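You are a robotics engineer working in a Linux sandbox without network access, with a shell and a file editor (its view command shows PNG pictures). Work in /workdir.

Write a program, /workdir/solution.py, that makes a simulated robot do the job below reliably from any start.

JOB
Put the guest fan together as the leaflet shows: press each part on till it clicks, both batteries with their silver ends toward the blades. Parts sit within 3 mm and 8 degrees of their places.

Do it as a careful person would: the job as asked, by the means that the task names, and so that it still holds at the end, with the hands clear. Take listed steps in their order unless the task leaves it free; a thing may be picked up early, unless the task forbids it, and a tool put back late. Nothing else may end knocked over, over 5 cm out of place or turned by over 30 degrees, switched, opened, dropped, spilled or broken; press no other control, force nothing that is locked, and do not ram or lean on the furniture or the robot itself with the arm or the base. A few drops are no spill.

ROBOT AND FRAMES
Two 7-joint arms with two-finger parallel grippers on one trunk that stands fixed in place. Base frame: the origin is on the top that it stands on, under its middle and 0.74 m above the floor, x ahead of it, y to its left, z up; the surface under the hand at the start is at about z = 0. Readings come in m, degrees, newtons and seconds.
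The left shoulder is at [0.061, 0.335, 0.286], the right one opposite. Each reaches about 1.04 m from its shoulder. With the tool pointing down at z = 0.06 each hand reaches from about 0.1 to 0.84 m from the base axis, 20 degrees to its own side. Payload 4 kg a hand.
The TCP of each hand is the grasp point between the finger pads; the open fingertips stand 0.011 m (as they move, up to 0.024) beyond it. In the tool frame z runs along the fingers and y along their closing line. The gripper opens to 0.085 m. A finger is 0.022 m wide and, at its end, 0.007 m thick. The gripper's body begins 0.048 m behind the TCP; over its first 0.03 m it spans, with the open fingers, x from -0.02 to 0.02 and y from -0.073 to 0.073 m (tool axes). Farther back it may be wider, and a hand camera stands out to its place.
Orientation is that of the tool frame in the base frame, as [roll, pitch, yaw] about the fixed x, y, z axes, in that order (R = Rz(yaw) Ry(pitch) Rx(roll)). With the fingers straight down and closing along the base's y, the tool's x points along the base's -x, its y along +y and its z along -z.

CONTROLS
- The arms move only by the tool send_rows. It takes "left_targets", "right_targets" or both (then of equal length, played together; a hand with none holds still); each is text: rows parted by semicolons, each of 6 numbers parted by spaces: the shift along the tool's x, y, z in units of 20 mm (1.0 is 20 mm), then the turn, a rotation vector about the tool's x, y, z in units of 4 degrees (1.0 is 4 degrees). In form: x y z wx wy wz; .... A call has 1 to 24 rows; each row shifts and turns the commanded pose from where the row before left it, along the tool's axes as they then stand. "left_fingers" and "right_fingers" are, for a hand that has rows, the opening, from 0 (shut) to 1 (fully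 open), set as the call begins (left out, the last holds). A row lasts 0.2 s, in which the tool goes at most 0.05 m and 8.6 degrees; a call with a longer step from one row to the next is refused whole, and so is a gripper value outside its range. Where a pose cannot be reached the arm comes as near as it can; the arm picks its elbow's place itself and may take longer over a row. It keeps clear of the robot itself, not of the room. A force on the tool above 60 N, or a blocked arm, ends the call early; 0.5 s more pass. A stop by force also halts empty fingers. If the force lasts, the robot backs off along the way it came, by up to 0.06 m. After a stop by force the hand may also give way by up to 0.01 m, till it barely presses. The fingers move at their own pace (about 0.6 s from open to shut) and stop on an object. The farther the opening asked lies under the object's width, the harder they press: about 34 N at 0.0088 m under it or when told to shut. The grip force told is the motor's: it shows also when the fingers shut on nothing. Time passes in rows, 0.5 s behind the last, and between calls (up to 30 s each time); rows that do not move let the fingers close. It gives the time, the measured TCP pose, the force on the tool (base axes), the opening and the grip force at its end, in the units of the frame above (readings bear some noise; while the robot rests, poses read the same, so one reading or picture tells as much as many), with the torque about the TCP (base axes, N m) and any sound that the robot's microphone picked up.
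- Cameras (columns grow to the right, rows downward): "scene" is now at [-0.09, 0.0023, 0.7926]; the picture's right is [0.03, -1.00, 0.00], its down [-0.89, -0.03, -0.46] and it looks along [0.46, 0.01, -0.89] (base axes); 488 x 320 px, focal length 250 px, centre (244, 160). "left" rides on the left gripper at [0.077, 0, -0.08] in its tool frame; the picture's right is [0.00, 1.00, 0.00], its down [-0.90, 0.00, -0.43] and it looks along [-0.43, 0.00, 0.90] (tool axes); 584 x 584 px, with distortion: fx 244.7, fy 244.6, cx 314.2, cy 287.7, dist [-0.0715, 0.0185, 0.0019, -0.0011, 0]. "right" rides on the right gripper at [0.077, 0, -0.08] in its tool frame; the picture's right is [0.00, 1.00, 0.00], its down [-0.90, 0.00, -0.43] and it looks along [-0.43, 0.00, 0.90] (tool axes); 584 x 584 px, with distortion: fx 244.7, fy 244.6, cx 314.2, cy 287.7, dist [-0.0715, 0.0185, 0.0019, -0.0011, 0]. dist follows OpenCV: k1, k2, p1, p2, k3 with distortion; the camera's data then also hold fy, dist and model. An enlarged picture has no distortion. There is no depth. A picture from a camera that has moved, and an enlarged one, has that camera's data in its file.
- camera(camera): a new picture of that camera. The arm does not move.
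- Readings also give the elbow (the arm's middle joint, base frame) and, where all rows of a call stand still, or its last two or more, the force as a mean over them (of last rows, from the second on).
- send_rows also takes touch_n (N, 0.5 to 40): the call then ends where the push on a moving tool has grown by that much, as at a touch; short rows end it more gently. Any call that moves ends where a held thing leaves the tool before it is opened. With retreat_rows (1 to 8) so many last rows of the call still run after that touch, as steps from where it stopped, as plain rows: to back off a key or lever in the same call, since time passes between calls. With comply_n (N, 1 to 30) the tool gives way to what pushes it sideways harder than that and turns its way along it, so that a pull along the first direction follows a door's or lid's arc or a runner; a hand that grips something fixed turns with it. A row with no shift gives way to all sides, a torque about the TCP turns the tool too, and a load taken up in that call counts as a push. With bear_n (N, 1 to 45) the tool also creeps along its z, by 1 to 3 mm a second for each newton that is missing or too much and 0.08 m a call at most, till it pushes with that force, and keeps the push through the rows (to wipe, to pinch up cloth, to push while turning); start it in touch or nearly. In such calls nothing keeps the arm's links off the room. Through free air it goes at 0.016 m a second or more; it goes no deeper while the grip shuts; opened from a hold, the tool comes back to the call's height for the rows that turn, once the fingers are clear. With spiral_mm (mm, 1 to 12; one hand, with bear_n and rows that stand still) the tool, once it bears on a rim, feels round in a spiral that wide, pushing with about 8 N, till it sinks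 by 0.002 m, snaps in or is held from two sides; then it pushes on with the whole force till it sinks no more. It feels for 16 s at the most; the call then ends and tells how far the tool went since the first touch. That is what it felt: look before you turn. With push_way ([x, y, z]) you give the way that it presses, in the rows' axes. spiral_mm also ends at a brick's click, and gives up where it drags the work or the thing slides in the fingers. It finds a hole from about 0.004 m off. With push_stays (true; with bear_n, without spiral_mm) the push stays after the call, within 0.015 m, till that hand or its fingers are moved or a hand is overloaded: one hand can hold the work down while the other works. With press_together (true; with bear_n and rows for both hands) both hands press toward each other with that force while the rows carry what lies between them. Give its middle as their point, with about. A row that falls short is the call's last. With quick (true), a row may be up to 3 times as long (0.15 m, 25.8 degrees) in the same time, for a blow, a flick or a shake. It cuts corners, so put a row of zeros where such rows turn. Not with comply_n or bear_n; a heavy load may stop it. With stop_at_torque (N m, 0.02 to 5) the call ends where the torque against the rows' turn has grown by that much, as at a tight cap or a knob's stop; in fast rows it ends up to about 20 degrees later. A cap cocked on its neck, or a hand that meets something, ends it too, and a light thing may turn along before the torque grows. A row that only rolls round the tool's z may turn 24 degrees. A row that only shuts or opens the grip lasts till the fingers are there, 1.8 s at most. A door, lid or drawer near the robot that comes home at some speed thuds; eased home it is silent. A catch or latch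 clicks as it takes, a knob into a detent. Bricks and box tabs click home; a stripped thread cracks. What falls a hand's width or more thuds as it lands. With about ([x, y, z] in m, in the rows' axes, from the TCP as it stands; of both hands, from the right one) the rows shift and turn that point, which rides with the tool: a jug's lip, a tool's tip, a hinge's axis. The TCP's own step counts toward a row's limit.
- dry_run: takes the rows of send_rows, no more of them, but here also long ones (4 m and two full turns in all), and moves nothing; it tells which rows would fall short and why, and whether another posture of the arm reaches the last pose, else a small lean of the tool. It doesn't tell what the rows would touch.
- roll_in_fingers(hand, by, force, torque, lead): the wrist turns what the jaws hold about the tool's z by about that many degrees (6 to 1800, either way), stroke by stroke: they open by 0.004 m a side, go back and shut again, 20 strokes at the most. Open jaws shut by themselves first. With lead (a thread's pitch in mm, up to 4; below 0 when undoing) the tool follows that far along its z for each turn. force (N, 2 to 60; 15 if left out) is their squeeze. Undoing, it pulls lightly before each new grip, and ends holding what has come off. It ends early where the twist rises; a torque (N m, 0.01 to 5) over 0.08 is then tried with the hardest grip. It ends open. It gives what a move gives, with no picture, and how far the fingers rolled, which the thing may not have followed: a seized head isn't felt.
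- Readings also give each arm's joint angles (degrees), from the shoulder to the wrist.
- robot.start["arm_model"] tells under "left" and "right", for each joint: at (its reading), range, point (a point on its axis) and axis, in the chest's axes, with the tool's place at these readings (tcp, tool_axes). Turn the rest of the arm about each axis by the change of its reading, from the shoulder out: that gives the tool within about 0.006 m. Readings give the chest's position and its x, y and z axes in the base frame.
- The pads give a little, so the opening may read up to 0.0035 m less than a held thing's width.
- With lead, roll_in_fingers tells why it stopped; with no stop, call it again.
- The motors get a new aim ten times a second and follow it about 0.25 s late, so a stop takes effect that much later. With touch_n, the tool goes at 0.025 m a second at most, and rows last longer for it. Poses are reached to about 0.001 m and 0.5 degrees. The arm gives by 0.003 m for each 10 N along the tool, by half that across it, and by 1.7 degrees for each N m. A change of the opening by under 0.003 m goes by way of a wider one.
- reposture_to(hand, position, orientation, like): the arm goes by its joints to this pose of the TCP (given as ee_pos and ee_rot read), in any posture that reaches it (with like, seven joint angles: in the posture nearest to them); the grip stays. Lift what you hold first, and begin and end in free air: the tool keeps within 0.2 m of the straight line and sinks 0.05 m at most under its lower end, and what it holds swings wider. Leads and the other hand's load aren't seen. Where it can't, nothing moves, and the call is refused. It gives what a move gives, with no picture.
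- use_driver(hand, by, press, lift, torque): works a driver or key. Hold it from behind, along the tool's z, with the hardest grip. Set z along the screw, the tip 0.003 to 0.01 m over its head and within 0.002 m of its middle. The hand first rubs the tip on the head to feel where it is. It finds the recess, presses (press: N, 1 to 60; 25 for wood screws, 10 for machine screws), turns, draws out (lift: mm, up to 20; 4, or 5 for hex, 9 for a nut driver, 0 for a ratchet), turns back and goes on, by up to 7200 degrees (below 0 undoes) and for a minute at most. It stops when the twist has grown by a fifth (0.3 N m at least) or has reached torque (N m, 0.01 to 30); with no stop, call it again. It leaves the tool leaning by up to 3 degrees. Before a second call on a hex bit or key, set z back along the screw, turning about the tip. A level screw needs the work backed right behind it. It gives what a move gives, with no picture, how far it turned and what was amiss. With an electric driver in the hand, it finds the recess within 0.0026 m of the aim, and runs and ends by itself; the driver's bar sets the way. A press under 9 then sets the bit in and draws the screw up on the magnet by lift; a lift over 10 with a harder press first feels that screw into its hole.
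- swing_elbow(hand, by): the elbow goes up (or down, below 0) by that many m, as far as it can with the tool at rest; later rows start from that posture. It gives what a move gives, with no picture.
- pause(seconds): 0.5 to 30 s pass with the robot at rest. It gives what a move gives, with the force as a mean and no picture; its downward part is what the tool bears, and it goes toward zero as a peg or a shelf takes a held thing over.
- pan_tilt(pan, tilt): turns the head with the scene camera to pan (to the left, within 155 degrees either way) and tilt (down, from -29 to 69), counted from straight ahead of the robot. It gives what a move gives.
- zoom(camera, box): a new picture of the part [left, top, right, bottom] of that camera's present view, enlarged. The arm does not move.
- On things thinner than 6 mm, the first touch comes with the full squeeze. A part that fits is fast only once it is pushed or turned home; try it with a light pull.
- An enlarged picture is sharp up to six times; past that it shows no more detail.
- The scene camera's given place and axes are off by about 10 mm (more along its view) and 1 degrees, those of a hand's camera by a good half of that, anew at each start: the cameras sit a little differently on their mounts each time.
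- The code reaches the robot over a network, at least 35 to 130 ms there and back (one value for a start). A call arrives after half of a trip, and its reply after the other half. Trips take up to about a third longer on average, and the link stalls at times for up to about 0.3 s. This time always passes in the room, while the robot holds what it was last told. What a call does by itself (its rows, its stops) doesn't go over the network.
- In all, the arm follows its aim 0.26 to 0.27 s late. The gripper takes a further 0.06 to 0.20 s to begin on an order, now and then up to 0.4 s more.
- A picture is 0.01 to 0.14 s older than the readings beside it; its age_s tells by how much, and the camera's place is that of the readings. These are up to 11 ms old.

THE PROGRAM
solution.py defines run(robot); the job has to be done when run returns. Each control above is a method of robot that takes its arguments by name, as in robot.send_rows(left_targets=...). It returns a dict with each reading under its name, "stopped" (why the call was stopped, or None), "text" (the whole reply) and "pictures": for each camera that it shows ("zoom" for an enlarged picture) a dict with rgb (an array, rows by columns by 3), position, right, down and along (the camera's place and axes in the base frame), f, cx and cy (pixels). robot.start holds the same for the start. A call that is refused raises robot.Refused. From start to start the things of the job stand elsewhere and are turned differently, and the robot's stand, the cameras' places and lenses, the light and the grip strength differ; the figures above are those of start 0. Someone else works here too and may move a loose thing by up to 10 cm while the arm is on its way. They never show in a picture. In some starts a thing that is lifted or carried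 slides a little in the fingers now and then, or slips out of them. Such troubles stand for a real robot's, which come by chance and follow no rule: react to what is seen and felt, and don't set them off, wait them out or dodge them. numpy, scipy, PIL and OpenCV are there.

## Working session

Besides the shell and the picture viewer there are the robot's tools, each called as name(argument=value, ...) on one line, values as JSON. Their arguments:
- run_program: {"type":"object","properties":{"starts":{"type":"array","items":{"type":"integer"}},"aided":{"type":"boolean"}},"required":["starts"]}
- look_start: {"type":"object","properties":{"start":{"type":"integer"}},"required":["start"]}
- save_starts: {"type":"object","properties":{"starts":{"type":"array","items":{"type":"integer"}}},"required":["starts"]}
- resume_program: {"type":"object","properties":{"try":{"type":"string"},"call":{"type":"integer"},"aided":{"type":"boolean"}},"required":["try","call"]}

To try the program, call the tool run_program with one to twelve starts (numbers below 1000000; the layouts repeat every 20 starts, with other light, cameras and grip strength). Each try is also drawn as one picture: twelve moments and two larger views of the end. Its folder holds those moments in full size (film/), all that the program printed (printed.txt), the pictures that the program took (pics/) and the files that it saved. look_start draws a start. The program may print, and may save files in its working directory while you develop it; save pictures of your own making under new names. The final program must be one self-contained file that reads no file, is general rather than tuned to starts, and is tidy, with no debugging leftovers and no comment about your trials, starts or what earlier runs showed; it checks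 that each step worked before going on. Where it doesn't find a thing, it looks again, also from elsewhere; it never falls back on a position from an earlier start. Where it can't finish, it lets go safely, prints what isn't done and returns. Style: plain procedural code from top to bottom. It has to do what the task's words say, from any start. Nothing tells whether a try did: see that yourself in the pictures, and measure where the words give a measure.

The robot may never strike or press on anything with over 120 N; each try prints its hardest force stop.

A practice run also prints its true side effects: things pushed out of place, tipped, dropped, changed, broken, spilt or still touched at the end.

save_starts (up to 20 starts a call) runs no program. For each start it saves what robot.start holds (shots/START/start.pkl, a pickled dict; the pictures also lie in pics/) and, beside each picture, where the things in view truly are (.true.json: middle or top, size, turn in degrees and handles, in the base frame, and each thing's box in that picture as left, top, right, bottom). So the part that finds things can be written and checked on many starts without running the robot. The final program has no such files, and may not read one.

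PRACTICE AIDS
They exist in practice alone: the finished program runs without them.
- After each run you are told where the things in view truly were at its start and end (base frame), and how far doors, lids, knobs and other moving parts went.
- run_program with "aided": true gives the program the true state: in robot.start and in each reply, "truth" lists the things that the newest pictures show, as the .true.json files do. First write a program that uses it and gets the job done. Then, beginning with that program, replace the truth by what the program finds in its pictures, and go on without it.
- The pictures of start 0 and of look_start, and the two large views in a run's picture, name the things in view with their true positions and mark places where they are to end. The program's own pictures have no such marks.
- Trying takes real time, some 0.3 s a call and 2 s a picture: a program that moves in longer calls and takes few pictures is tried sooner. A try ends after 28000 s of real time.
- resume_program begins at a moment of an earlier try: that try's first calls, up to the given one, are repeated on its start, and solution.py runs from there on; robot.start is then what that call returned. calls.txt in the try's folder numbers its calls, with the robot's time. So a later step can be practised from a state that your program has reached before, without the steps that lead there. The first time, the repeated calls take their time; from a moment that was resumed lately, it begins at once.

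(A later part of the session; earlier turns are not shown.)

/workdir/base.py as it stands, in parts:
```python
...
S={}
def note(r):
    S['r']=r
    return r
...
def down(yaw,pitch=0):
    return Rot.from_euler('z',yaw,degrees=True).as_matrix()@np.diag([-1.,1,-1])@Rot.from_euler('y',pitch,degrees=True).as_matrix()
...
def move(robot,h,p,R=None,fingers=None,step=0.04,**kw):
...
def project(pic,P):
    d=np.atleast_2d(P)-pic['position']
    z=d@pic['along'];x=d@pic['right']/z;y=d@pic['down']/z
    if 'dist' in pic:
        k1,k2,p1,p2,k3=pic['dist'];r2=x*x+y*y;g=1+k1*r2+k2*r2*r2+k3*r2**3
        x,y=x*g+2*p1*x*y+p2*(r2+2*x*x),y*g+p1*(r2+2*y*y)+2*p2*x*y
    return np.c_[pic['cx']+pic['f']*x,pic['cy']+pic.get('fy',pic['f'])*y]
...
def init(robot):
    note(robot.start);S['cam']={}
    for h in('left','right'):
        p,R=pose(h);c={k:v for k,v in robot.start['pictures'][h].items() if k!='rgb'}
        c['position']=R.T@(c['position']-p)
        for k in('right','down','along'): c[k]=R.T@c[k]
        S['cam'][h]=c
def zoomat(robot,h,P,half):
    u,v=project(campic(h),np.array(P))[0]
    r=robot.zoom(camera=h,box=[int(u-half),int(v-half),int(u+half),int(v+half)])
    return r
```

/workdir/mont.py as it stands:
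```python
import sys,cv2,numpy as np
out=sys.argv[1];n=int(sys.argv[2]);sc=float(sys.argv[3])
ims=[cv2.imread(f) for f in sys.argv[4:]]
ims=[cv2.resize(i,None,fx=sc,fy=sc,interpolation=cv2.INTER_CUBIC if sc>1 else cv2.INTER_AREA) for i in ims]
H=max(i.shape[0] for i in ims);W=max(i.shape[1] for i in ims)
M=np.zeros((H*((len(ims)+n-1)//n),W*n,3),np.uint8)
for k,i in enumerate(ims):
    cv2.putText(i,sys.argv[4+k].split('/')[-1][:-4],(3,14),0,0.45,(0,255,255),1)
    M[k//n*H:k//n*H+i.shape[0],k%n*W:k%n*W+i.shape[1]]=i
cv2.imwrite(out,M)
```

run_program(starts=[0], aided=true)

```text
start 0: the program crashed; ended at 41 s after 37 calls; force stops 0; side effects: none; picture: runs/004_start0/film.png
truly, at the start (base frame, m): fan body middle [0.274, 0.043, 0.013], turned -12.0 degrees; fan motor middle [0.2, 0.162, 0.015], turned -36.0 degrees; five-blade rotor middle [0.301, 0.343, 0.016], turned -105.0 degrees; rotor cap middle [0.451, 0.094, 0.006], turned 92.0 degrees; fan guard middle [0.436, 0.305, 0.021], turned -90.0 degrees; blue battery middle [0.36, -0.285, 0.012], turned -111.0 degrees; blue battery middle [0.466, -0.041, 0.007], turned -99.0 degrees; battery cover middle [0.31, -0.097, 0.009], turned -30.0 degrees; switch cap middle [0.46, -0.112, 0.006], turned 24.0 degrees; fan head tray middle [0.371, 0.295, 0.006], turned -90.0 degrees; guest fan leaflet middle [0.626, -0.012, 0.133], turned -91.0 degrees; fan handle tray middle [0.335, -0.306, 0.006], turned -92.0 degrees
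truly, at the end (base frame, m): fan body middle [0.274, 0.043, 0.013], turned -12.0 degrees; fan motor middle [0.2, 0.162, 0.015], turned -36.0 degrees; five-blade rotor middle [0.301, 0.343, 0.016], turned -105.0 degrees; rotor cap middle [0.451, 0.094, 0.006], turned 92.0 degrees; fan guard middle [0.436, 0.305, 0.021], turned -90.0 degrees; blue battery middle [0.36, -0.285, 0.012], turned -111.0 degrees; blue battery middle [0.466, -0.041, 0.007], turned -99.0 degrees; battery cover middle [0.31, -0.097, 0.009], turned -30.0 degrees; switch cap middle [0.46, -0.112, 0.006], turned 24.0 degrees; fan handle tray middle [0.335, -0.306, 0.006], turned -92.0 degrees; guest fan leaflet middle [0.626, -0.012, 0.133], turned -91.0 degrees; fan head tray middle [0.371, 0.295, 0.006], turned -90.0 degrees
.3, 86.0, -97.0, 71.6, 68.0, 100.2, 95.2] [0.4725, -0.2751, 0.3187] [0.0, -0.9, 0.2]
 paused 27.6 [0.415, 0.034, 0.081] [179.8, -20.1, -180.0] [9.3, 85.9, -97.0, 71.8, 68.1, 100.1, 95.3] [0.4792, -0.2752, 0.3217] [-0.1, -0.1, -0.4]
 zero 28.4 [0.4149, 0.034, 0.0809] [179.8, -20.1, -180.0] [9.3, 86.0, -97.0, 71.8, 68.1, 100.1, 95.3] [0.4792, -0.2752, 0.3217] [-0.3, -0.3, 0.0]
target [0.3017 0.047  0.0859] -60 0
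 moved 30.7 [0.3028, 0.0466, 0.0859] [179.8, 0.3, 119.8] [18.4, 58.3, -70.6, 102.3, 60.8, 67.4, 10.7] [0.4003, -0.2276, 0.5118] [1.4, 0.2, 1.1]
 paused 31.8 [0.303, 0.0468, 0.0858] [179.9, 0.2, 120.0] [18.3, 58.4, -70.7, 102.2, 60.7, 67.5, 11.0] [0.4004, -0.2289, 0.5095] [0.5, 0.3, 0.0]
 zero 32.6 [0.303, 0.0468, 0.0859] [179.9, 0.2, 120.0] [18.3, 58.4, -70.7, 102.2, 60.7, 67.5, 11.0] [0.3983, -0.2284, 0.5105] [0.1, 0.0, 0.8]
target [ 0.2697 -0.031   0.11  ] -120 0
 moved 35.0 [0.2697, -0.0292, 0.1106] [-179.9, 0.0, 59.9] [12.6, 42.2, -64.4, 116.2, 48.4, 53.9, -43.2] [0.3306, -0.2773, 0.6019] [-0.4, 0.9, -0.2]
 paused 36.1 [0.2696, -0.0289, 0.1103] [-179.8, 0.2, 60.1] [12.6, 42.4, -64.4, 116.1, 48.4, 54.1, -43.1] [0.3349, -0.2817, 0.6019] [0.0, 0.1, 0.2]
 zero 36.9 [0.2696, -0.0289, 0.1103] [-179.8, 0.1, 60.1] [12.6, 42.4, -64.4, 116.1, 48.4, 54.1, -43.1] [0.3349, -0.2817, 0.6019] [-0.5, 0.3, -0.1]
target [ 0.3809 -0.0902  0.1179] -60 0
 moved 39.2 [0.3797, -0.0907, 0.1176] [179.8, -0.2, 120.0] [-8.1, 55.3, -78.7, 110.0, 59.2, 69.5, 27.2] [0.3979, -0.3899, 0.5295] [-0.4, 0.0, -0.6]
 paused 40.3 [0.3796, -0.0906, 0.1178] [179.8, -0.1, 119.8] [-8.0, 55.1, -78.6, 110.0, 59.3, 69.5, 26.9] [0.3954, -0.3898, 0.5312] [-0.2, -0.5, 0.5]
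 zero 41.1 [0.3796, -0.0906, 0.1177] [179.8, -0.1, 119.8] [-8.0, 55.2, -78.6, 110.0, 59.3, 69.5, 26.9] [0.3954, -0.3898, 0.5312] [0.4, 0.2, 0.1]
Traceback (most recent call last):
  File "solution.py", line 73, in run
    r=zoomat(robot,h,M,85 if d<0.25 else 55)
  File "solution.py", line 52, in zoomat
    r=robot.zoom(camera=h,box=[int(u-half),int(v-half),int(u+half),int(v+half)])
Refused: -31 is not a number from 0 to 584
```

```bash
cd /workdir; ls runs/004_start0; cat runs/004_start0/printed.txt;  python3 mont.py m.png 5 0.6 $(ls runs/004_start0/pics/*zoom.png)
```

```text
calls.txt
film
film.png
pics
printed.txt
solution.py
target [0.3852 0.0357 0.11  ] 0 0
 moved 4.6 [0.3871, 0.0353, 0.111] [179.9, 0.0, 180.0] [45.1, 36.7, -4.6, 93.7, 3.6, 49.6, 128.9] [0.2386, -0.1576, 0.6224] [1.3, 0.0, -0.6]
 paused 5.7 [0.3869, 0.0357, 0.1102] [180.0, 0.0, 180.0] [45.1, 36.8, -4.6, 93.7, 3.6, 49.6, 128.9] [0.2422, -0.157, 0.6247] [-0.2, 0.3, -0.2]
 zero 7.3 [0.3856, 0.0355, 0.1102] [180.0, 0.0, 180.0] [45.2, 36.7, -4.6, 93.8, 3.6, 49.6, 128.8] [0.2422, -0.157, 0.6247] [0.2, -0.6, -0.2]
target [0.3852 0.0357 0.23  ] 0 0
 moved 8.6 [0.3848, 0.0358, 0.2308] [179.9, 0.1, 180.0] [45.2, 28.1, -4.7, 84.0, 2.4, 67.9, 129.7] [0.2022, -0.1968, 0.6565] [0.0, 0.2, -0.7]
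 paused 9.7 [0.3845, 0.0356, 0.2305] [180.0, 0.0, 180.0] [45.3, 28.1, -4.7, 83.9, 2.4, 68.1, 129.7] [0.2046, -0.1932, 0.6561] [-0.2, 0.3, 0.0]
 zero 10.5 [0.3845, 0.0356, 0.2305] [180.0, 0.0, 180.0] [45.3, 28.1, -4.7, 83.9, 2.4, 68.1, 129.7] [0.2046, -0.1932, 0.6561] [0.9, 0.0, -0.1]
target [0.3467 0.1024 0.11  ] 60 0
 moved 12.8 [0.3473, 0.1013, 0.1081] [179.9, -0.2, -120.1] [42.3, 42.5, -23.5, 86.9, 19.2, 54.8, 168.4] [0.2721, -0.1463, 0.5974] [-1.2, 0.3, -0.7]
 paused 13.9 [0.347, 0.1014, 0.1084] [179.9, -0.2, -120.2] [42.3, 42.4, -23.5, 87.0, 19.1, 54.7, 168.3] [0.2736, -0.1449, 0.5986] [-0.2, -1.3, 0.3]
 zero 14.7 [0.347, 0.1014, 0.1083] [179.9, -0.2, -120.2] [42.3, 42.4, -23.5, 87.0, 19.1, 54.7, 168.3] [0.2745, -0.1445, 0.5955] [-0.2, -0.5, 0.7]
target [0.2697 0.1024 0.11  ] 120 0
 moved 17.8 [0.2698, 0.1034, 0.111] [-179.9, 0.3, -59.9] [31.3, 93.2, -117.7, 94.5, 91.3, 117.5, 175.5] [0.4295, -0.1241, 0.2703] [-1.0, -0.1, -0.5]
 paused 18.9 [0.2694, 0.1036, 0.111] [-179.8, 0.2, -59.8] [31.4, 93.0, -117.5, 94.5, 91.3, 117.4, 175.4] [0.4272, -0.1238, 0.2675] [0.4, 0.5, 0.0]
 zero 19.7 [0.2693, 0.1035, 0.1109] [-179.8, 0.2, -59.8] [31.4, 93.1, -117.5, 94.5, 91.3, 117.4, 175.4] [0.4272, -0.1238, 0.2675] [-0.6, 0.1, -0.6]
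target [0.3273 0.0688 0.1303] 60 -20
 moved 22.1 [0.3276, 0.0692, 0.1293] [-179.9, 20.0, -120.1] [12.2, 83.2, -108.1, 114.8, 94.7, 95.9, 113.3] [0.4684, -0.2539, 0.3415] [0.3, 0.2, 0.3]
 paused 23.2 [0.3269, 0.0692, 0.1291] [-179.9, 19.9, -119.9] [12.3, 83.1, -108.1, 114.7, 94.6, 95.9, 113.5] [0.471, -0.2533, 0.3413] [1.0, 0.4, -0.7]
 zero 24.0 [0.3269, 0.0692, 0.1291] [-179.9, 19.9, -119.9] [12.3, 83.1, -108.1, 114.7, 94.6, 95.9, 113.5] [0.471, -0.2533, 0.3413] [-0.4, -0.5, 0.3]
target [0.4148 0.0357 0.08  ] 0 20
 moved 26.5 [0.4148, 0.034, 0.0807] [179.8, -20.3, 179.8] [9.3, 86.0, -97.0, 71.6, 68.0, 100.2, 95.2] [0.4725, -0.2751, 0.3187] [0.0, -0.9, 0.2]
 paused 27.6 [0.415, 0.034, 0.081] [179.8, -20.1, -180.0] [9.3, 85.9, -97.0, 71.8, 68.1, 100.1, 95.3] [0.4792, -0.2752, 0.3217] [-0.1, -0.1, -0.4]
 zero 28.4 [0.4149, 0.034, 0.0809] [179.8, -20.1, -180.0] [9.3, 86.0, -97.0, 71.8, 68.1, 100.1, 95.3] [0.4792, -0.2752, 0.3217] [-0.3, -0.3, 0.0]
target [0.3017 0.047  0.0859] -60 0
 moved 30.7 [0.3028, 0.0466, 0.0859] [179.8, 0.3, 119.8] [18.4, 58.3, -70.6, 102.3, 60.8, 67.4, 10.7] [0.4003, -0.2276, 0.5118] [1.4, 0.2, 1.1]
 paused 31.8 [0.303, 0.0468, 0.0858] [179.9, 0.2, 120.0] [18.3, 58.4, -70.7, 102.2, 60.7, 67.5, 11.0] [0.4004, -0.2289, 0.5095] [0.5, 0.3, 0.0]
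 zero 32.6 [0.303, 0.0468, 0.0859] [179.9, 0.2, 120.0] [18.3, 58.4, -70.7, 102.2, 60.7, 67.5, 11.0] [0.3983, -0.2284, 0.5105] [0.1, 0.0, 0.8]
target [ 0.2697 -0.031   0.11  ] -120 0
 moved 35.0 [0.2697, -0.0292, 0.1106] [-179.9, 0.0, 59.9] [12.6, 42.2, -64.4, 116.2, 48.4, 53.9, -43.2] [0.3306, -0.2773, 0.6019] [-0.4, 0.9, -0.2]
 paused 36.1 [0.2696, -0.0289, 0.1103] [-179.8, 0.2, 60.1] [12.6, 42.4, -64.4, 116.1, 48.4, 54.1, -43.1] [0.3349, -0.2817, 0.6019] [0.0, 0.1, 0.2]
 zero 36.9 [0.2696, -0.0289, 0.1103] [-179.8, 0.1, 60.1] [12.6, 42.4, -64.4, 116.1, 48.4, 54.1, -43.1] [0.3349, -0.2817, 0.6019] [-0.5, 0.3, -0.1]
target [ 0.3809 -0.0902  0.1179] -60 0
 moved 39.2 [0.3797, -0.0907, 0.1176] [179.8, -0.2, 120.0] [-8.1, 55.3, -78.7, 110.0, 59.2, 69.5, 27.2] [0.3979, -0.3899, 0.5295] [-0.4, 0.0, -0.6]
 paused 40.3 [0.3796, -0.0906, 0.1178] [179.8, -0.1, 119.8] [-8.0, 55.1, -78.6, 110.0, 59.3, 69.5, 26.9] [0.3954, -0.3898, 0.5312] [-0.2, -0.5, 0.5]
 zero 41.1 [0.3796, -0.0906, 0.1177] [179.8, -0.1, 119.8] [-8.0, 55.2, -78.6, 110.0, 59.3, 69.5, 26.9] [0.3954, -0.3898, 0.5312] [0.4, 0.2, 0.1]
Traceback (most recent call last):
  File "solution.py", line 73, in run
    r=zoomat(robot,h,M,85 if d<0.25 else 55)
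  File "solution.py", line 52, in zoomat
    r=robot.zoom(camera=h,box=[int(u-half),int(v-half),int(u+half),int(v+half)])
Refused: -31 is not a number from 0 to 584
```

View /workdir/m.png

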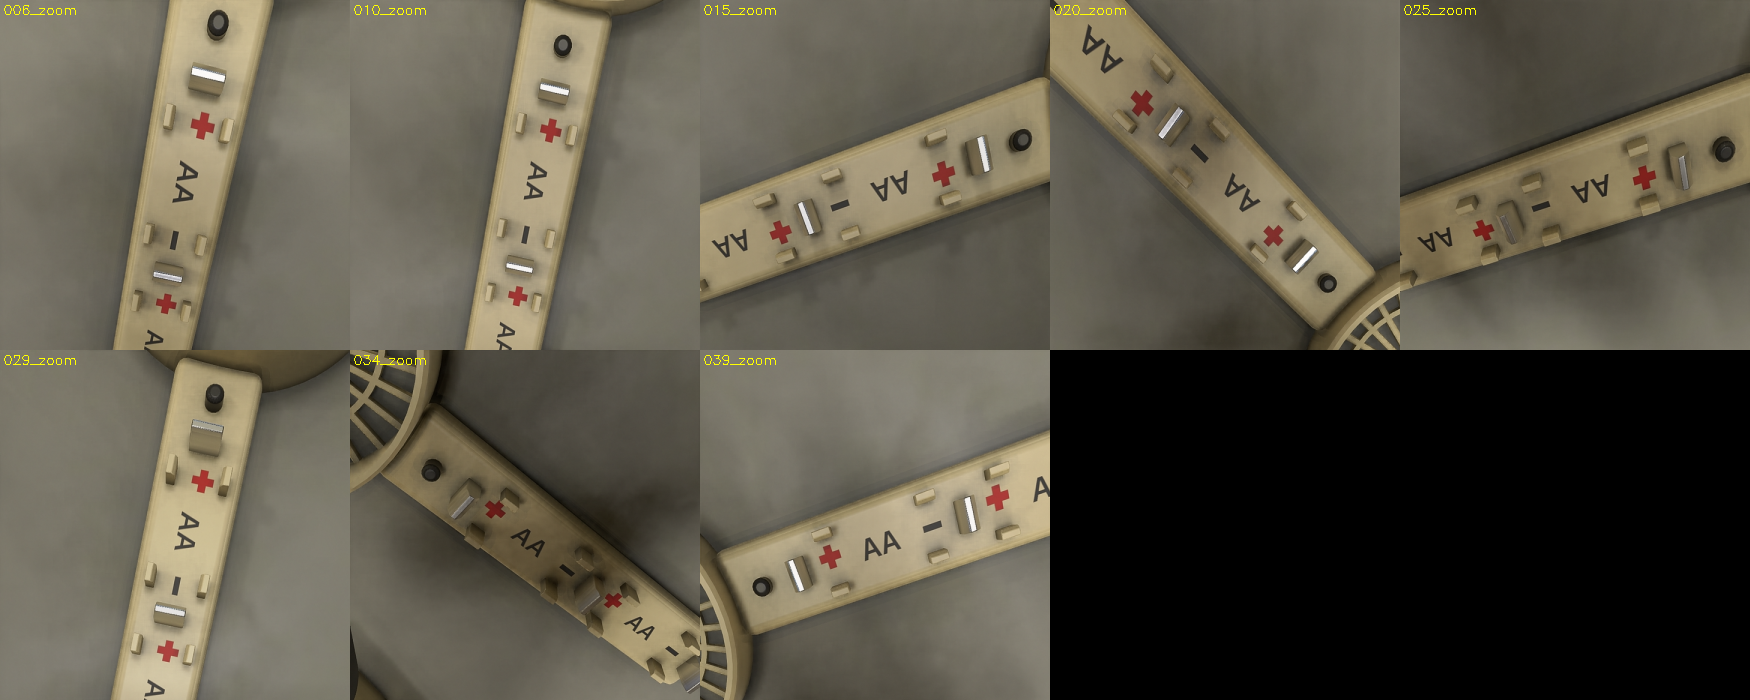

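```bash
cd /workdir; cat > devutil.py <<'E'
import json,glob,cv2,numpy as np
def loadpic(f):
    d=json.load(open(f[:-4]+'.json'))
    for k in('position','right','down','along','dist'):
        if k in d: d[k]=np.array(d[k],float)
    d['rgb']=cv2.imread(f)[:,:,::-1].copy()
    return d
E
cat > ba.py <<'E'
from devutil import *
from base import project
from scipy.optimize import least_squares
from scipy.spatial.transform import Rotation as Rot
pics=[loadpic(f) for f in sorted(glob.glob('runs/004_start0/pics/*zoom.png'))]
print(json.load(open('runs/004_start0/pics/006_zoom.json')))
a=np.radians(-12);u=np.array([np.cos(a),np.sin(a),0]);c=np.array([0.274,0.043,0.01])
X0=np.array([c+u*0.012,c+u*0.068])
obs=[]
for p in pics:
    im=p['rgb'].astype(float)+1
    red=np.log(im[...,0]/im[...,1])
    m=(red>0.55).astype(np.uint8)
    n,l,st,ce=cv2.connectedComponentsWithStats(m)
    o=np.argsort(-st[1:,4])[:2]+1
    pr=project(p,X0);q=ce[o]
    if np.linalg.norm(pr-q)>np.linalg.norm(pr-q[::-1]): q=q[::-1]
    obs.append(q);print(q.round(1).ravel(),st[o,4],pr.round(0).ravel(),p['f'])
def corr(p,x):
    R=np.c_[p['right'],p['down'],p['along']]
    q=dict(p);q['position']=p['position']+R@x[:3];R2=R@Rot.from_rotvec(x[3:6]).as_matrix()
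    q['right'],q['down'],q['along']=R2.T
    return q
for off in(0,0.5):
 for usef in(0,1):
  def res(x):
    r=[]
    for p,o in zip(pics,obs):
        q=corr(p,x)
        if usef: q['f']=q['f']*(1+x[12])
        r.append((project(q,x[6:12].reshape(2,3))-o-off).ravel())
    return np.concatenate(r)
  s=least_squares(res,np.r_[np.zeros(6),X0.ravel(),0],x_scale=1e-3)
  print(off,usef,(s.x[:3]*1e3).round(2),np.degrees(s.x[3:6]).round(2),(s.x[6:12]*1e3).round(2),s.x[12],s.fun.std())
print(s.fun.reshape(-1,4).round(1))
E
python3 ba.py
```

```text
{'position': [0.3094, 0.0356, 0.1906], 'right': [0.0, 1.0, 0.0012], 'down': [0.9029, -0.0006, 0.4298], 'along': [0.4298, 0.0012, -0.9029], 'f': 786.1, 'cx': 291.4, 'cy': 685.9, 'age_s': 0.032}
[337.3 209.3 276.5 506. ] [941 611] [316. 177. 260. 465.] 786.1
[334.2 217.2 279.4 493.2] [743 568] [318. 186. 266. 455.] 1223.6
[405.6 289.5 134.1 387. ] [852 747] [404. 266. 147. 359.] 787.7
[371.9 392.5 153.2 171.6] [1009  714] [373. 390. 169. 184.] 785.0
[406.9 295.9 138.9 383.4] [843 659] [405. 267. 149. 353.] 787.3
[337.5 218.7 279.4 501.6] [763 674] [317. 196. 263. 463.] 787.3
[241.1 265.5 438.1 417.2] [628 478] [209. 231. 399. 379.] 825.1
[216.4 344.5 495.5 245.7] [889 769] [188. 348. 446. 256.] 787.3
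0 0 [-3.87 -3.79  4.68] [ 0.08  0.31 -0.16] [290.26  40.99  12.87 346.04  29.39  12.72] 0.0 0.3508034850254743
0 1 [-3.88 -3.77  4.63] [ 0.08  0.31 -0.16] [290.26  40.99  12.87 346.04  29.39  12.72] 0.0002935311989039522 0.3507617625787496
0.5 0 [-3.96 -3.88  4.69] [ 0.08  0.3  -0.16] [290.26  40.99  12.86 346.04  29.39  12.72] 0.0 0.35237935483405824
0.5 1 [-3.96 -3.87  4.66] [ 0.09  0.3  -0.16] [290.26  40.99  12.86 346.04  29.39  12.72] 0.00017668199745776464 0.3523642915037004
[[-0.6 -0.4 -0.5 -0.3]
 [-0.1 -0.  -0.   0.1]
 [ 0.6  0.4  0.7  0.4]
 [ 0.1  0.3  0.1  0.4]
 [-0.8 -0.1 -0.5 -0.1]
 [ 0.1 -0.2 -0.1  0.1]
 [ 0.1 -0.2 -0.2  0.2]
 [ 0.5 -0.2  0.5 -0.3]]
```

```bash
cd /workdir; python3 - <<'E'
import pickle
for s in range(20):
    d=pickle.load(open(f'shots/{s}/start.pkl','rb'))
    print(s,d['left_joint angles'],d['right_joint angles'],[round(float(d['pictures'][c]['f']),1) for c in('scene','left','right')],d['pictures']['left']['cx'],d['pictures']['right']['cx'],d['pictures']['scene']['position'])
E
python3 - <<'E'
s=open('/workdir/base.py').read()
s=s.replace("r=robot.zoom(camera=h,box=[int(u-half),int(v-half),int(u+half),int(v+half)])","u=np.clip(u,half,584-half);v=np.clip(v,half,584-half)\n    r=robot.zoom(camera=h,box=[int(u-half),int(v-half),int(u+half),int(v+half)])")
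open('/workdir/base.py','w').write(s)
E
cat base.py > solution.py; cat >> solution.py <<'E'
def show(tag,h):
    r=S['r'];print(tag,r['t'],r[h+'_ee_pos'],r[h+'_ee_rot'],r[h+'_joint angles'],r[h+'_wrist_force'],r[h+'_gripper_width'],r['stopped'])
def run(robot):
    init(robot)
    move(robot,'right',[0.36,-0.35,0.30],down(-90));show('park','right')
    a=np.radians(-12);u=np.array([np.cos(a),np.sin(a),0]);c=np.array([0.274,0.043,0.01])
    M=c+u*0.045
    h='left'
    for yaw,pitch,d,lean in [(-90,0,0.30,0),(-90,0,0.18,0),(-150,0,0.18,0),(-210,0,0.18,0),(-270,0,0.18,0),(-270,-20,0.18,20),(-270,20,0.19,-20)]:
        R=down(yaw,pitch)
        fw=np.array([np.cos(np.radians(yaw)),np.sin(np.radians(yaw)),0])
        cam=M+d*(np.array([0,0,1])*np.cos(np.radians(lean))-fw*np.sin(np.radians(lean)))
        p=cam-R@np.array([0.077,0,-0.08])
        print('target',np.round(p,4),yaw,pitch)
        move(robot,h,p,R);show(' moved',h)
        r=zoomat(robot,h,M,85 if d<0.25 else 55)
    R=down(-270);T=np.array([0.34,0.14,0.06])
    move(robot,h,T,R);show('at',h)
    for i in range(4):
        move(robot,h,T,R);show(' corr',h)
    for d in [0.3]*5+[-0.3]*8:
        note(robot.send_rows(left_targets='%f 0 0 0 0 0'%(d/20)));show(' dx%.1f'%d,h)
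    for d in [0.3]*3+[-0.3]*5:
        note(robot.send_rows(left_targets='0 %f 0 0 0 0'%(d/20)));show(' dy%.1f'%d,h)
    for f in (0.0,0.17,0.3,0.45,0.6):
        move(robot,h,[0.34,0.14,0.035],R,fingers=f);note(robot.pause(seconds=0.5));show('above',h)
        r=note(robot.send_rows(left_targets='; '.join(['0 0 0.1 0 0 0']*14),touch_n=3));show('touch %.2f'%f,h)
        if f==0: print(r['text'])
        note(robot.pause(seconds=1));show('pause',h)
        note(robot.send_rows(left_targets='0 0 0.05 0 0 0; 0 0 0 0 0 0; 0 0 0 0 0 0; 0 0 0 0 0 0'));show('1mm more',h)
        note(robot.send_rows(left_targets='0 0 0.05 0 0 0; 0 0 0 0 0 0; 0 0 0 0 0 0; 0 0 0 0 0 0'));show('1mm more',h)
        note(robot.send_rows(left_targets='0 0 -0.5 0 0 0; 0 0 0 0 0 0; 0 0 0 0 0 0'));show('10mm up',h)
        robot.zoom(camera='left',box=[214,280,414,480])
    print(robot.dry_run(left_targets='0 0 -1 0 0 0'))
    print(robot.dry_run(left_targets='0 20 0 0 0 0; 0 30 0 0 0 0'))
E
```

```text
0 [14.2, 18.5, 37.2, 96.4, -11.8, 69.1, -154.2] [41.0, 18.1, -4.4, 80.9, 1.4, 81.0, 134.6] [250.0, 244.7, 244.7] 314.2 314.2 [-0.09    0.0023  0.7926]
1 [-35.6, 31.9, -68.8, 92.9, 30.5, 76.4, 142.3] [-1.8, 18.9, -39.3, 82.5, 11.9, 82.8, 142.6] [193.7, 244.7, 244.7] 314.2 314.2 [-0.0995  0.0099  0.7859]
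2 [6.3, 20.7, -29.7, 89.1, 10.5, 73.0, 142.6] [-27.0, 27.2, -53.8, 93.1, 22.9, 71.5, 148.8] [187.7, 244.7, 244.7] 314.2 314.2 [-0.1003 -0.0145  0.7859]
3 [8.3, 20.4, -29.0, 83.4, 9.9, 78.8, 142.3] [-26.1, 32.4, -67.5, 80.0, 29.7, 86.8, 140.4] [188.2, 244.7, 244.7] 314.2 314.2 [-0.0961 -0.0294  0.7928]
4 [-1.2, 21.2, -37.7, 92.4, 13.5, 71.0, 141.0] [-14.5, 31.9, -49.6, 86.0, 24.8, 73.6, 142.2] [199.3, 244.7, 244.7] 314.2 314.2 [-0.0873  0.0063  0.7951]
5 [-26.3, 22.9, -52.5, 83.9, 18.2, 82.1, 153.5] [-2.8, 20.8, -40.0, 90.4, 13.8, 73.7, 140.8] [225.2, 244.7, 244.7] 314.2 314.2 [-0.0928  0.0126  0.7911]
6 [-31.6, 30.6, -65.1, 89.7, 28.2, 77.9, 143.5] [8.7, 23.3, -32.5, 82.2, 12.6, 78.1, 138.3] [207.1, 244.7, 244.7] 314.2 314.2 [-9.290e-02  5.000e-04  7.901e-01]
7 [1.6, 16.4, -29.6, 90.6, 8.3, 75.1, 147.6] [3.1, 18.6, -33.8, 80.2, 10.3, 84.2, 143.5] [181.8, 244.7, 244.7] 314.2 314.2 [-0.0928 -0.0084  0.7906]
8 [-15.3, 30.7, -51.0, 82.9, 24.0, 77.7, 143.1] [-7.0, 19.5, -43.9, 88.6, 13.7, 77.4, 141.8] [195.9, 244.7, 244.7] 314.2 314.2 [-0.0916  0.0046  0.7913]
9 [5.4, 24.4, 33.9, 80.5, -13.6, 79.2, -151.3] [9.5, 35.7, -33.6, 66.1, 19.0, 83.3, 139.9] [247.4, 244.7, 244.7] 314.2 314.2 [-0.0873  0.0081  0.7953]
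10 [-37.6, 28.9, -68.5, 90.8, 27.2, 79.1, 146.2] [8.7, 22.7, -31.8, 82.1, 12.0, 78.5, 139.2] [209.7, 244.7, 244.7] 314.2 314.2 [-0.0896  0.0055  0.793 ]
11 [16.6, 19.8, 37.1, 90.3, -12.2, 74.1, -157.8] [35.5, 16.0, -8.5, 86.1, 2.4, 78.0, 135.9] [251.3, 244.7, 244.7] 314.2 314.2 [-0.0871  0.0073  0.7954]
12 [123.3, -27.2, 79.8, 97.8, 26.8, 87.6, 134.0] [-11.1, 18.6, -45.7, 92.7, 13.7, 74.5, 143.2] [235.7, 244.7, 244.7] 314.2 314.2 [-0.0966 -0.0061  0.7876]
13 [-36.9, 25.1, -66.8, 83.4, 23.0, 86.3, 150.7] [35.7, 16.3, -8.5, 85.8, 2.4, 78.1, 135.6] [214.6, 244.7, 244.7] 314.2 314.2 [-0.1016  0.0188  0.7859]
14 [-37.1, 28.3, -81.3, 98.5, 28.6, 78.4, 130.6] [0.1, 20.4, -38.8, 83.8, 12.8, 80.2, 140.8] [187.6, 244.7, 244.7] 314.2 314.2 [-0.089   0.002   0.7934]
15 [-53.1, 37.9, -91.8, 95.4, 38.0, 86.8, 138.3] [18.4, 26.6, -23.5, 82.7, 10.7, 72.9, 137.3] [212.1, 244.7, 244.7] 314.2 314.2 [-0.0996  0.0109  0.7859]
16 [36.9, 33.8, 71.4, 94.0, -32.9, 76.4, -140.3] [31.8, 14.6, -12.0, 84.3, 3.0, 81.4, 136.1] [231.9, 244.7, 244.7] 314.2 314.2 [-0.0873  0.001   0.7948]
17 [-46.2, 38.4, -88.7, 91.6, 38.4, 87.9, 136.1] [15.9, 26.0, -24.3, 86.6, 11.1, 69.8, 138.1] [239.6, 244.7, 244.7] 314.2 314.2 [-0.0938  0.0091  0.7899]
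18 [-4.4, 17.4, -35.6, 95.9, 10.7, 70.1, 146.4] [-25.7, 32.6, -67.1, 80.6, 29.9, 85.9, 140.0] [223.4, 244.7, 244.7] 314.2 314.2 [-0.0967 -0.0092  0.7878]
19 [-28.0, 15.8, -59.5, 93.4, 13.8, 78.8, 146.7] [-20.5, 31.6, -55.6, 87.1, 26.6, 75.3, 142.1] [215.7, 244.7, 244.7] 314.2 314.2 [-0.0931 -0.0063  0.7902]
```

run_program(starts=[0])

```text
start 0: the program ran to its end; ended at 92 s after 83 calls; force stops 0; side effects: none; picture: runs/005_start0/film.png
truly, at the start (base frame, m): fan body middle [0.274, 0.043, 0.013], turned -12.0 degrees; fan motor middle [0.2, 0.162, 0.015], turned -36.0 degrees; five-blade rotor middle [0.301, 0.343, 0.016], turned -105.0 degrees; rotor cap middle [0.451, 0.094, 0.006], turned 92.0 degrees; fan guard middle [0.436, 0.305, 0.021], turned -90.0 degrees; blue battery middle [0.36, -0.285, 0.012], turned -111.0 degrees; blue battery middle [0.466, -0.041, 0.007], turned -99.0 degrees; battery cover middle [0.31, -0.097, 0.009], turned -30.0 degrees; switch cap middle [0.46, -0.112, 0.006], turned 24.0 degrees; fan head tray middle [0.371, 0.295, 0.006], turned -90.0 degrees; guest fan leaflet middle [0.626, -0.012, 0.133], turned -91.0 degrees; fan handle tray middle [0.335, -0.306, 0.006], turned -92.0 degrees
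truly, at the end (base frame, m): fan body middle [0.274, 0.043, 0.013], turned -12.0 degrees; fan motor middle [0.2, 0.162, 0.015], turned -36.0 degrees; five-blade rotor middle [0.301, 0.343, 0.016], turned -105.0 degrees; rotor cap middle [0.451, 0.094, 0.006], turned 92.0 degrees; fan guard middle [0.436, 0.305, 0.021], turned -90.0 degrees; blue battery middle [0.36, -0.285, 0.012], turned -111.0 degrees; blue battery middle [0.466, -0.041, 0.007], turned -99.0 degrees; battery cover middle [0.31, -0.097, 0.009], turned -30.0 degrees; switch cap middle [0.46, -0.112, 0.006], turned 24.0 degrees; fan head tray middle [0.371, 0.295, 0.006], turned -90.0 degrees; fan handle tray middle [0.335, -0.306, 0.006], turned -92.0 degrees; guest fan leaflet middle [0.626, -0.012, 0.133], turned -91.0 degrees
 -90.3] [9.7, 38.1, -33.0, 126.0, 45.2, 27.8, 12.0] [-0.2, -0.9, -0.7] 0.0382 None
touch 0.45 75.1 [0.3407, 0.1394, 0.0229] [180.0, -0.4, -90.3] [11.6, 39.5, -30.6, 126.2, 47.1, 25.8, 10.2] [0.2, -0.1, 0.9] 0.0382 stopped in row 8 (left hand): the force on the tool changed by as much as was asked; the commanded pose now lies on the row's line, as far along as the tool got
pause 76.7 [0.3408, 0.1394, 0.0229] [180.0, -0.4, -90.3] [11.6, 39.5, -30.6, 126.2, 47.1, 25.8, 10.2] [0.5, 0.7, -0.2] 0.0382 None
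1mm more 78.1 [0.3408, 0.1394, 0.0229] [180.0, -0.4, -90.3] [11.6, 39.5, -30.6, 126.2, 47.1, 25.8, 10.1] [-0.1, 0.3, 2.3] 0.0382 None
1mm more 79.5 [0.3408, 0.1394, 0.0229] [180.0, -0.4, -90.3] [11.6, 39.5, -30.6, 126.2, 47.1, 25.8, 10.1] [-0.5, -0.5, 3.2] 0.0382 None
10mm up 80.8 [0.3414, 0.1395, 0.0318] [180.0, -0.4, -90.3] [10.2, 38.5, -32.4, 125.9, 45.5, 27.4, 11.7] [0.3, -0.1, 0.3] 0.0382 None
above 83.3 [0.3402, 0.1406, 0.0347] [180.0, 0.1, -89.8] [10.3, 38.1, -32.7, 125.7, 44.8, 28.3, 11.5] [0.8, -0.9, 0.8] 0.0507 None
touch 0.60 85.6 [0.3386, 0.1395, 0.0208] [180.0, 0.1, -89.8] [12.7, 39.6, -29.7, 126.3, 47.2, 25.6, 9.1] [-0.2, 0.8, 0.8] 0.0507 stopped in row 9 (left hand): the force on the tool changed by as much as was asked; the commanded pose now lies on the row's line, as far along as the tool got
pause 87.2 [0.3389, 0.1396, 0.0208] [180.0, 0.1, -89.8] [12.7, 39.6, -29.7, 126.3, 47.2, 25.6, 9.1] [-0.4, -0.5, 0.9] 0.0507 None
1mm more 88.6 [0.34, 0.14, 0.0208] [-180.0, 0.0, -89.9] [12.5, 39.7, -29.8, 126.3, 47.3, 25.6, 9.3] [-1.1, -0.2, 2.9] 0.0513 None
1mm more 90.0 [0.34, 0.1399, 0.0207] [-180.0, 0.1, -89.9] [12.5, 39.7, -29.8, 126.2, 47.2, 25.6, 9.3] [0.1, -0.1, 1.9] 0.0513 None
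10mm up 91.3 [0.3396, 0.1395, 0.0291] [179.9, 0.1, -89.8] [11.3, 38.8, -31.6, 125.8, 45.5, 27.4, 10.8] [1.5, 0.3, 0.7] 0.0509 None
{'stopped': None, 'text': 'every row is in reach', 'every row is in reach': '', 'pictures': {}}
{'stopped': None, 'text': 'left hand would fall short: row 1, 2 (row 1: joint 4 at its end (1 is at the shoulder); short by 0.247 m and 0.0 degrees; no clear posture reaches the last pose from here; it does with the tool turned by [-11.0, 11.0, 0.0] degrees about the base axes)', 'left hand would fall short': 'row 1, 2 (row 1: joint 4 at its end (1 is at the shoulder); short by 0.247 m and 0.0 degrees; no clear posture reaches the last pose from here; it does with the tool turned by [-11.0, 11.0, 0.0] degrees about the base axes)', 'pictures': {}}
```

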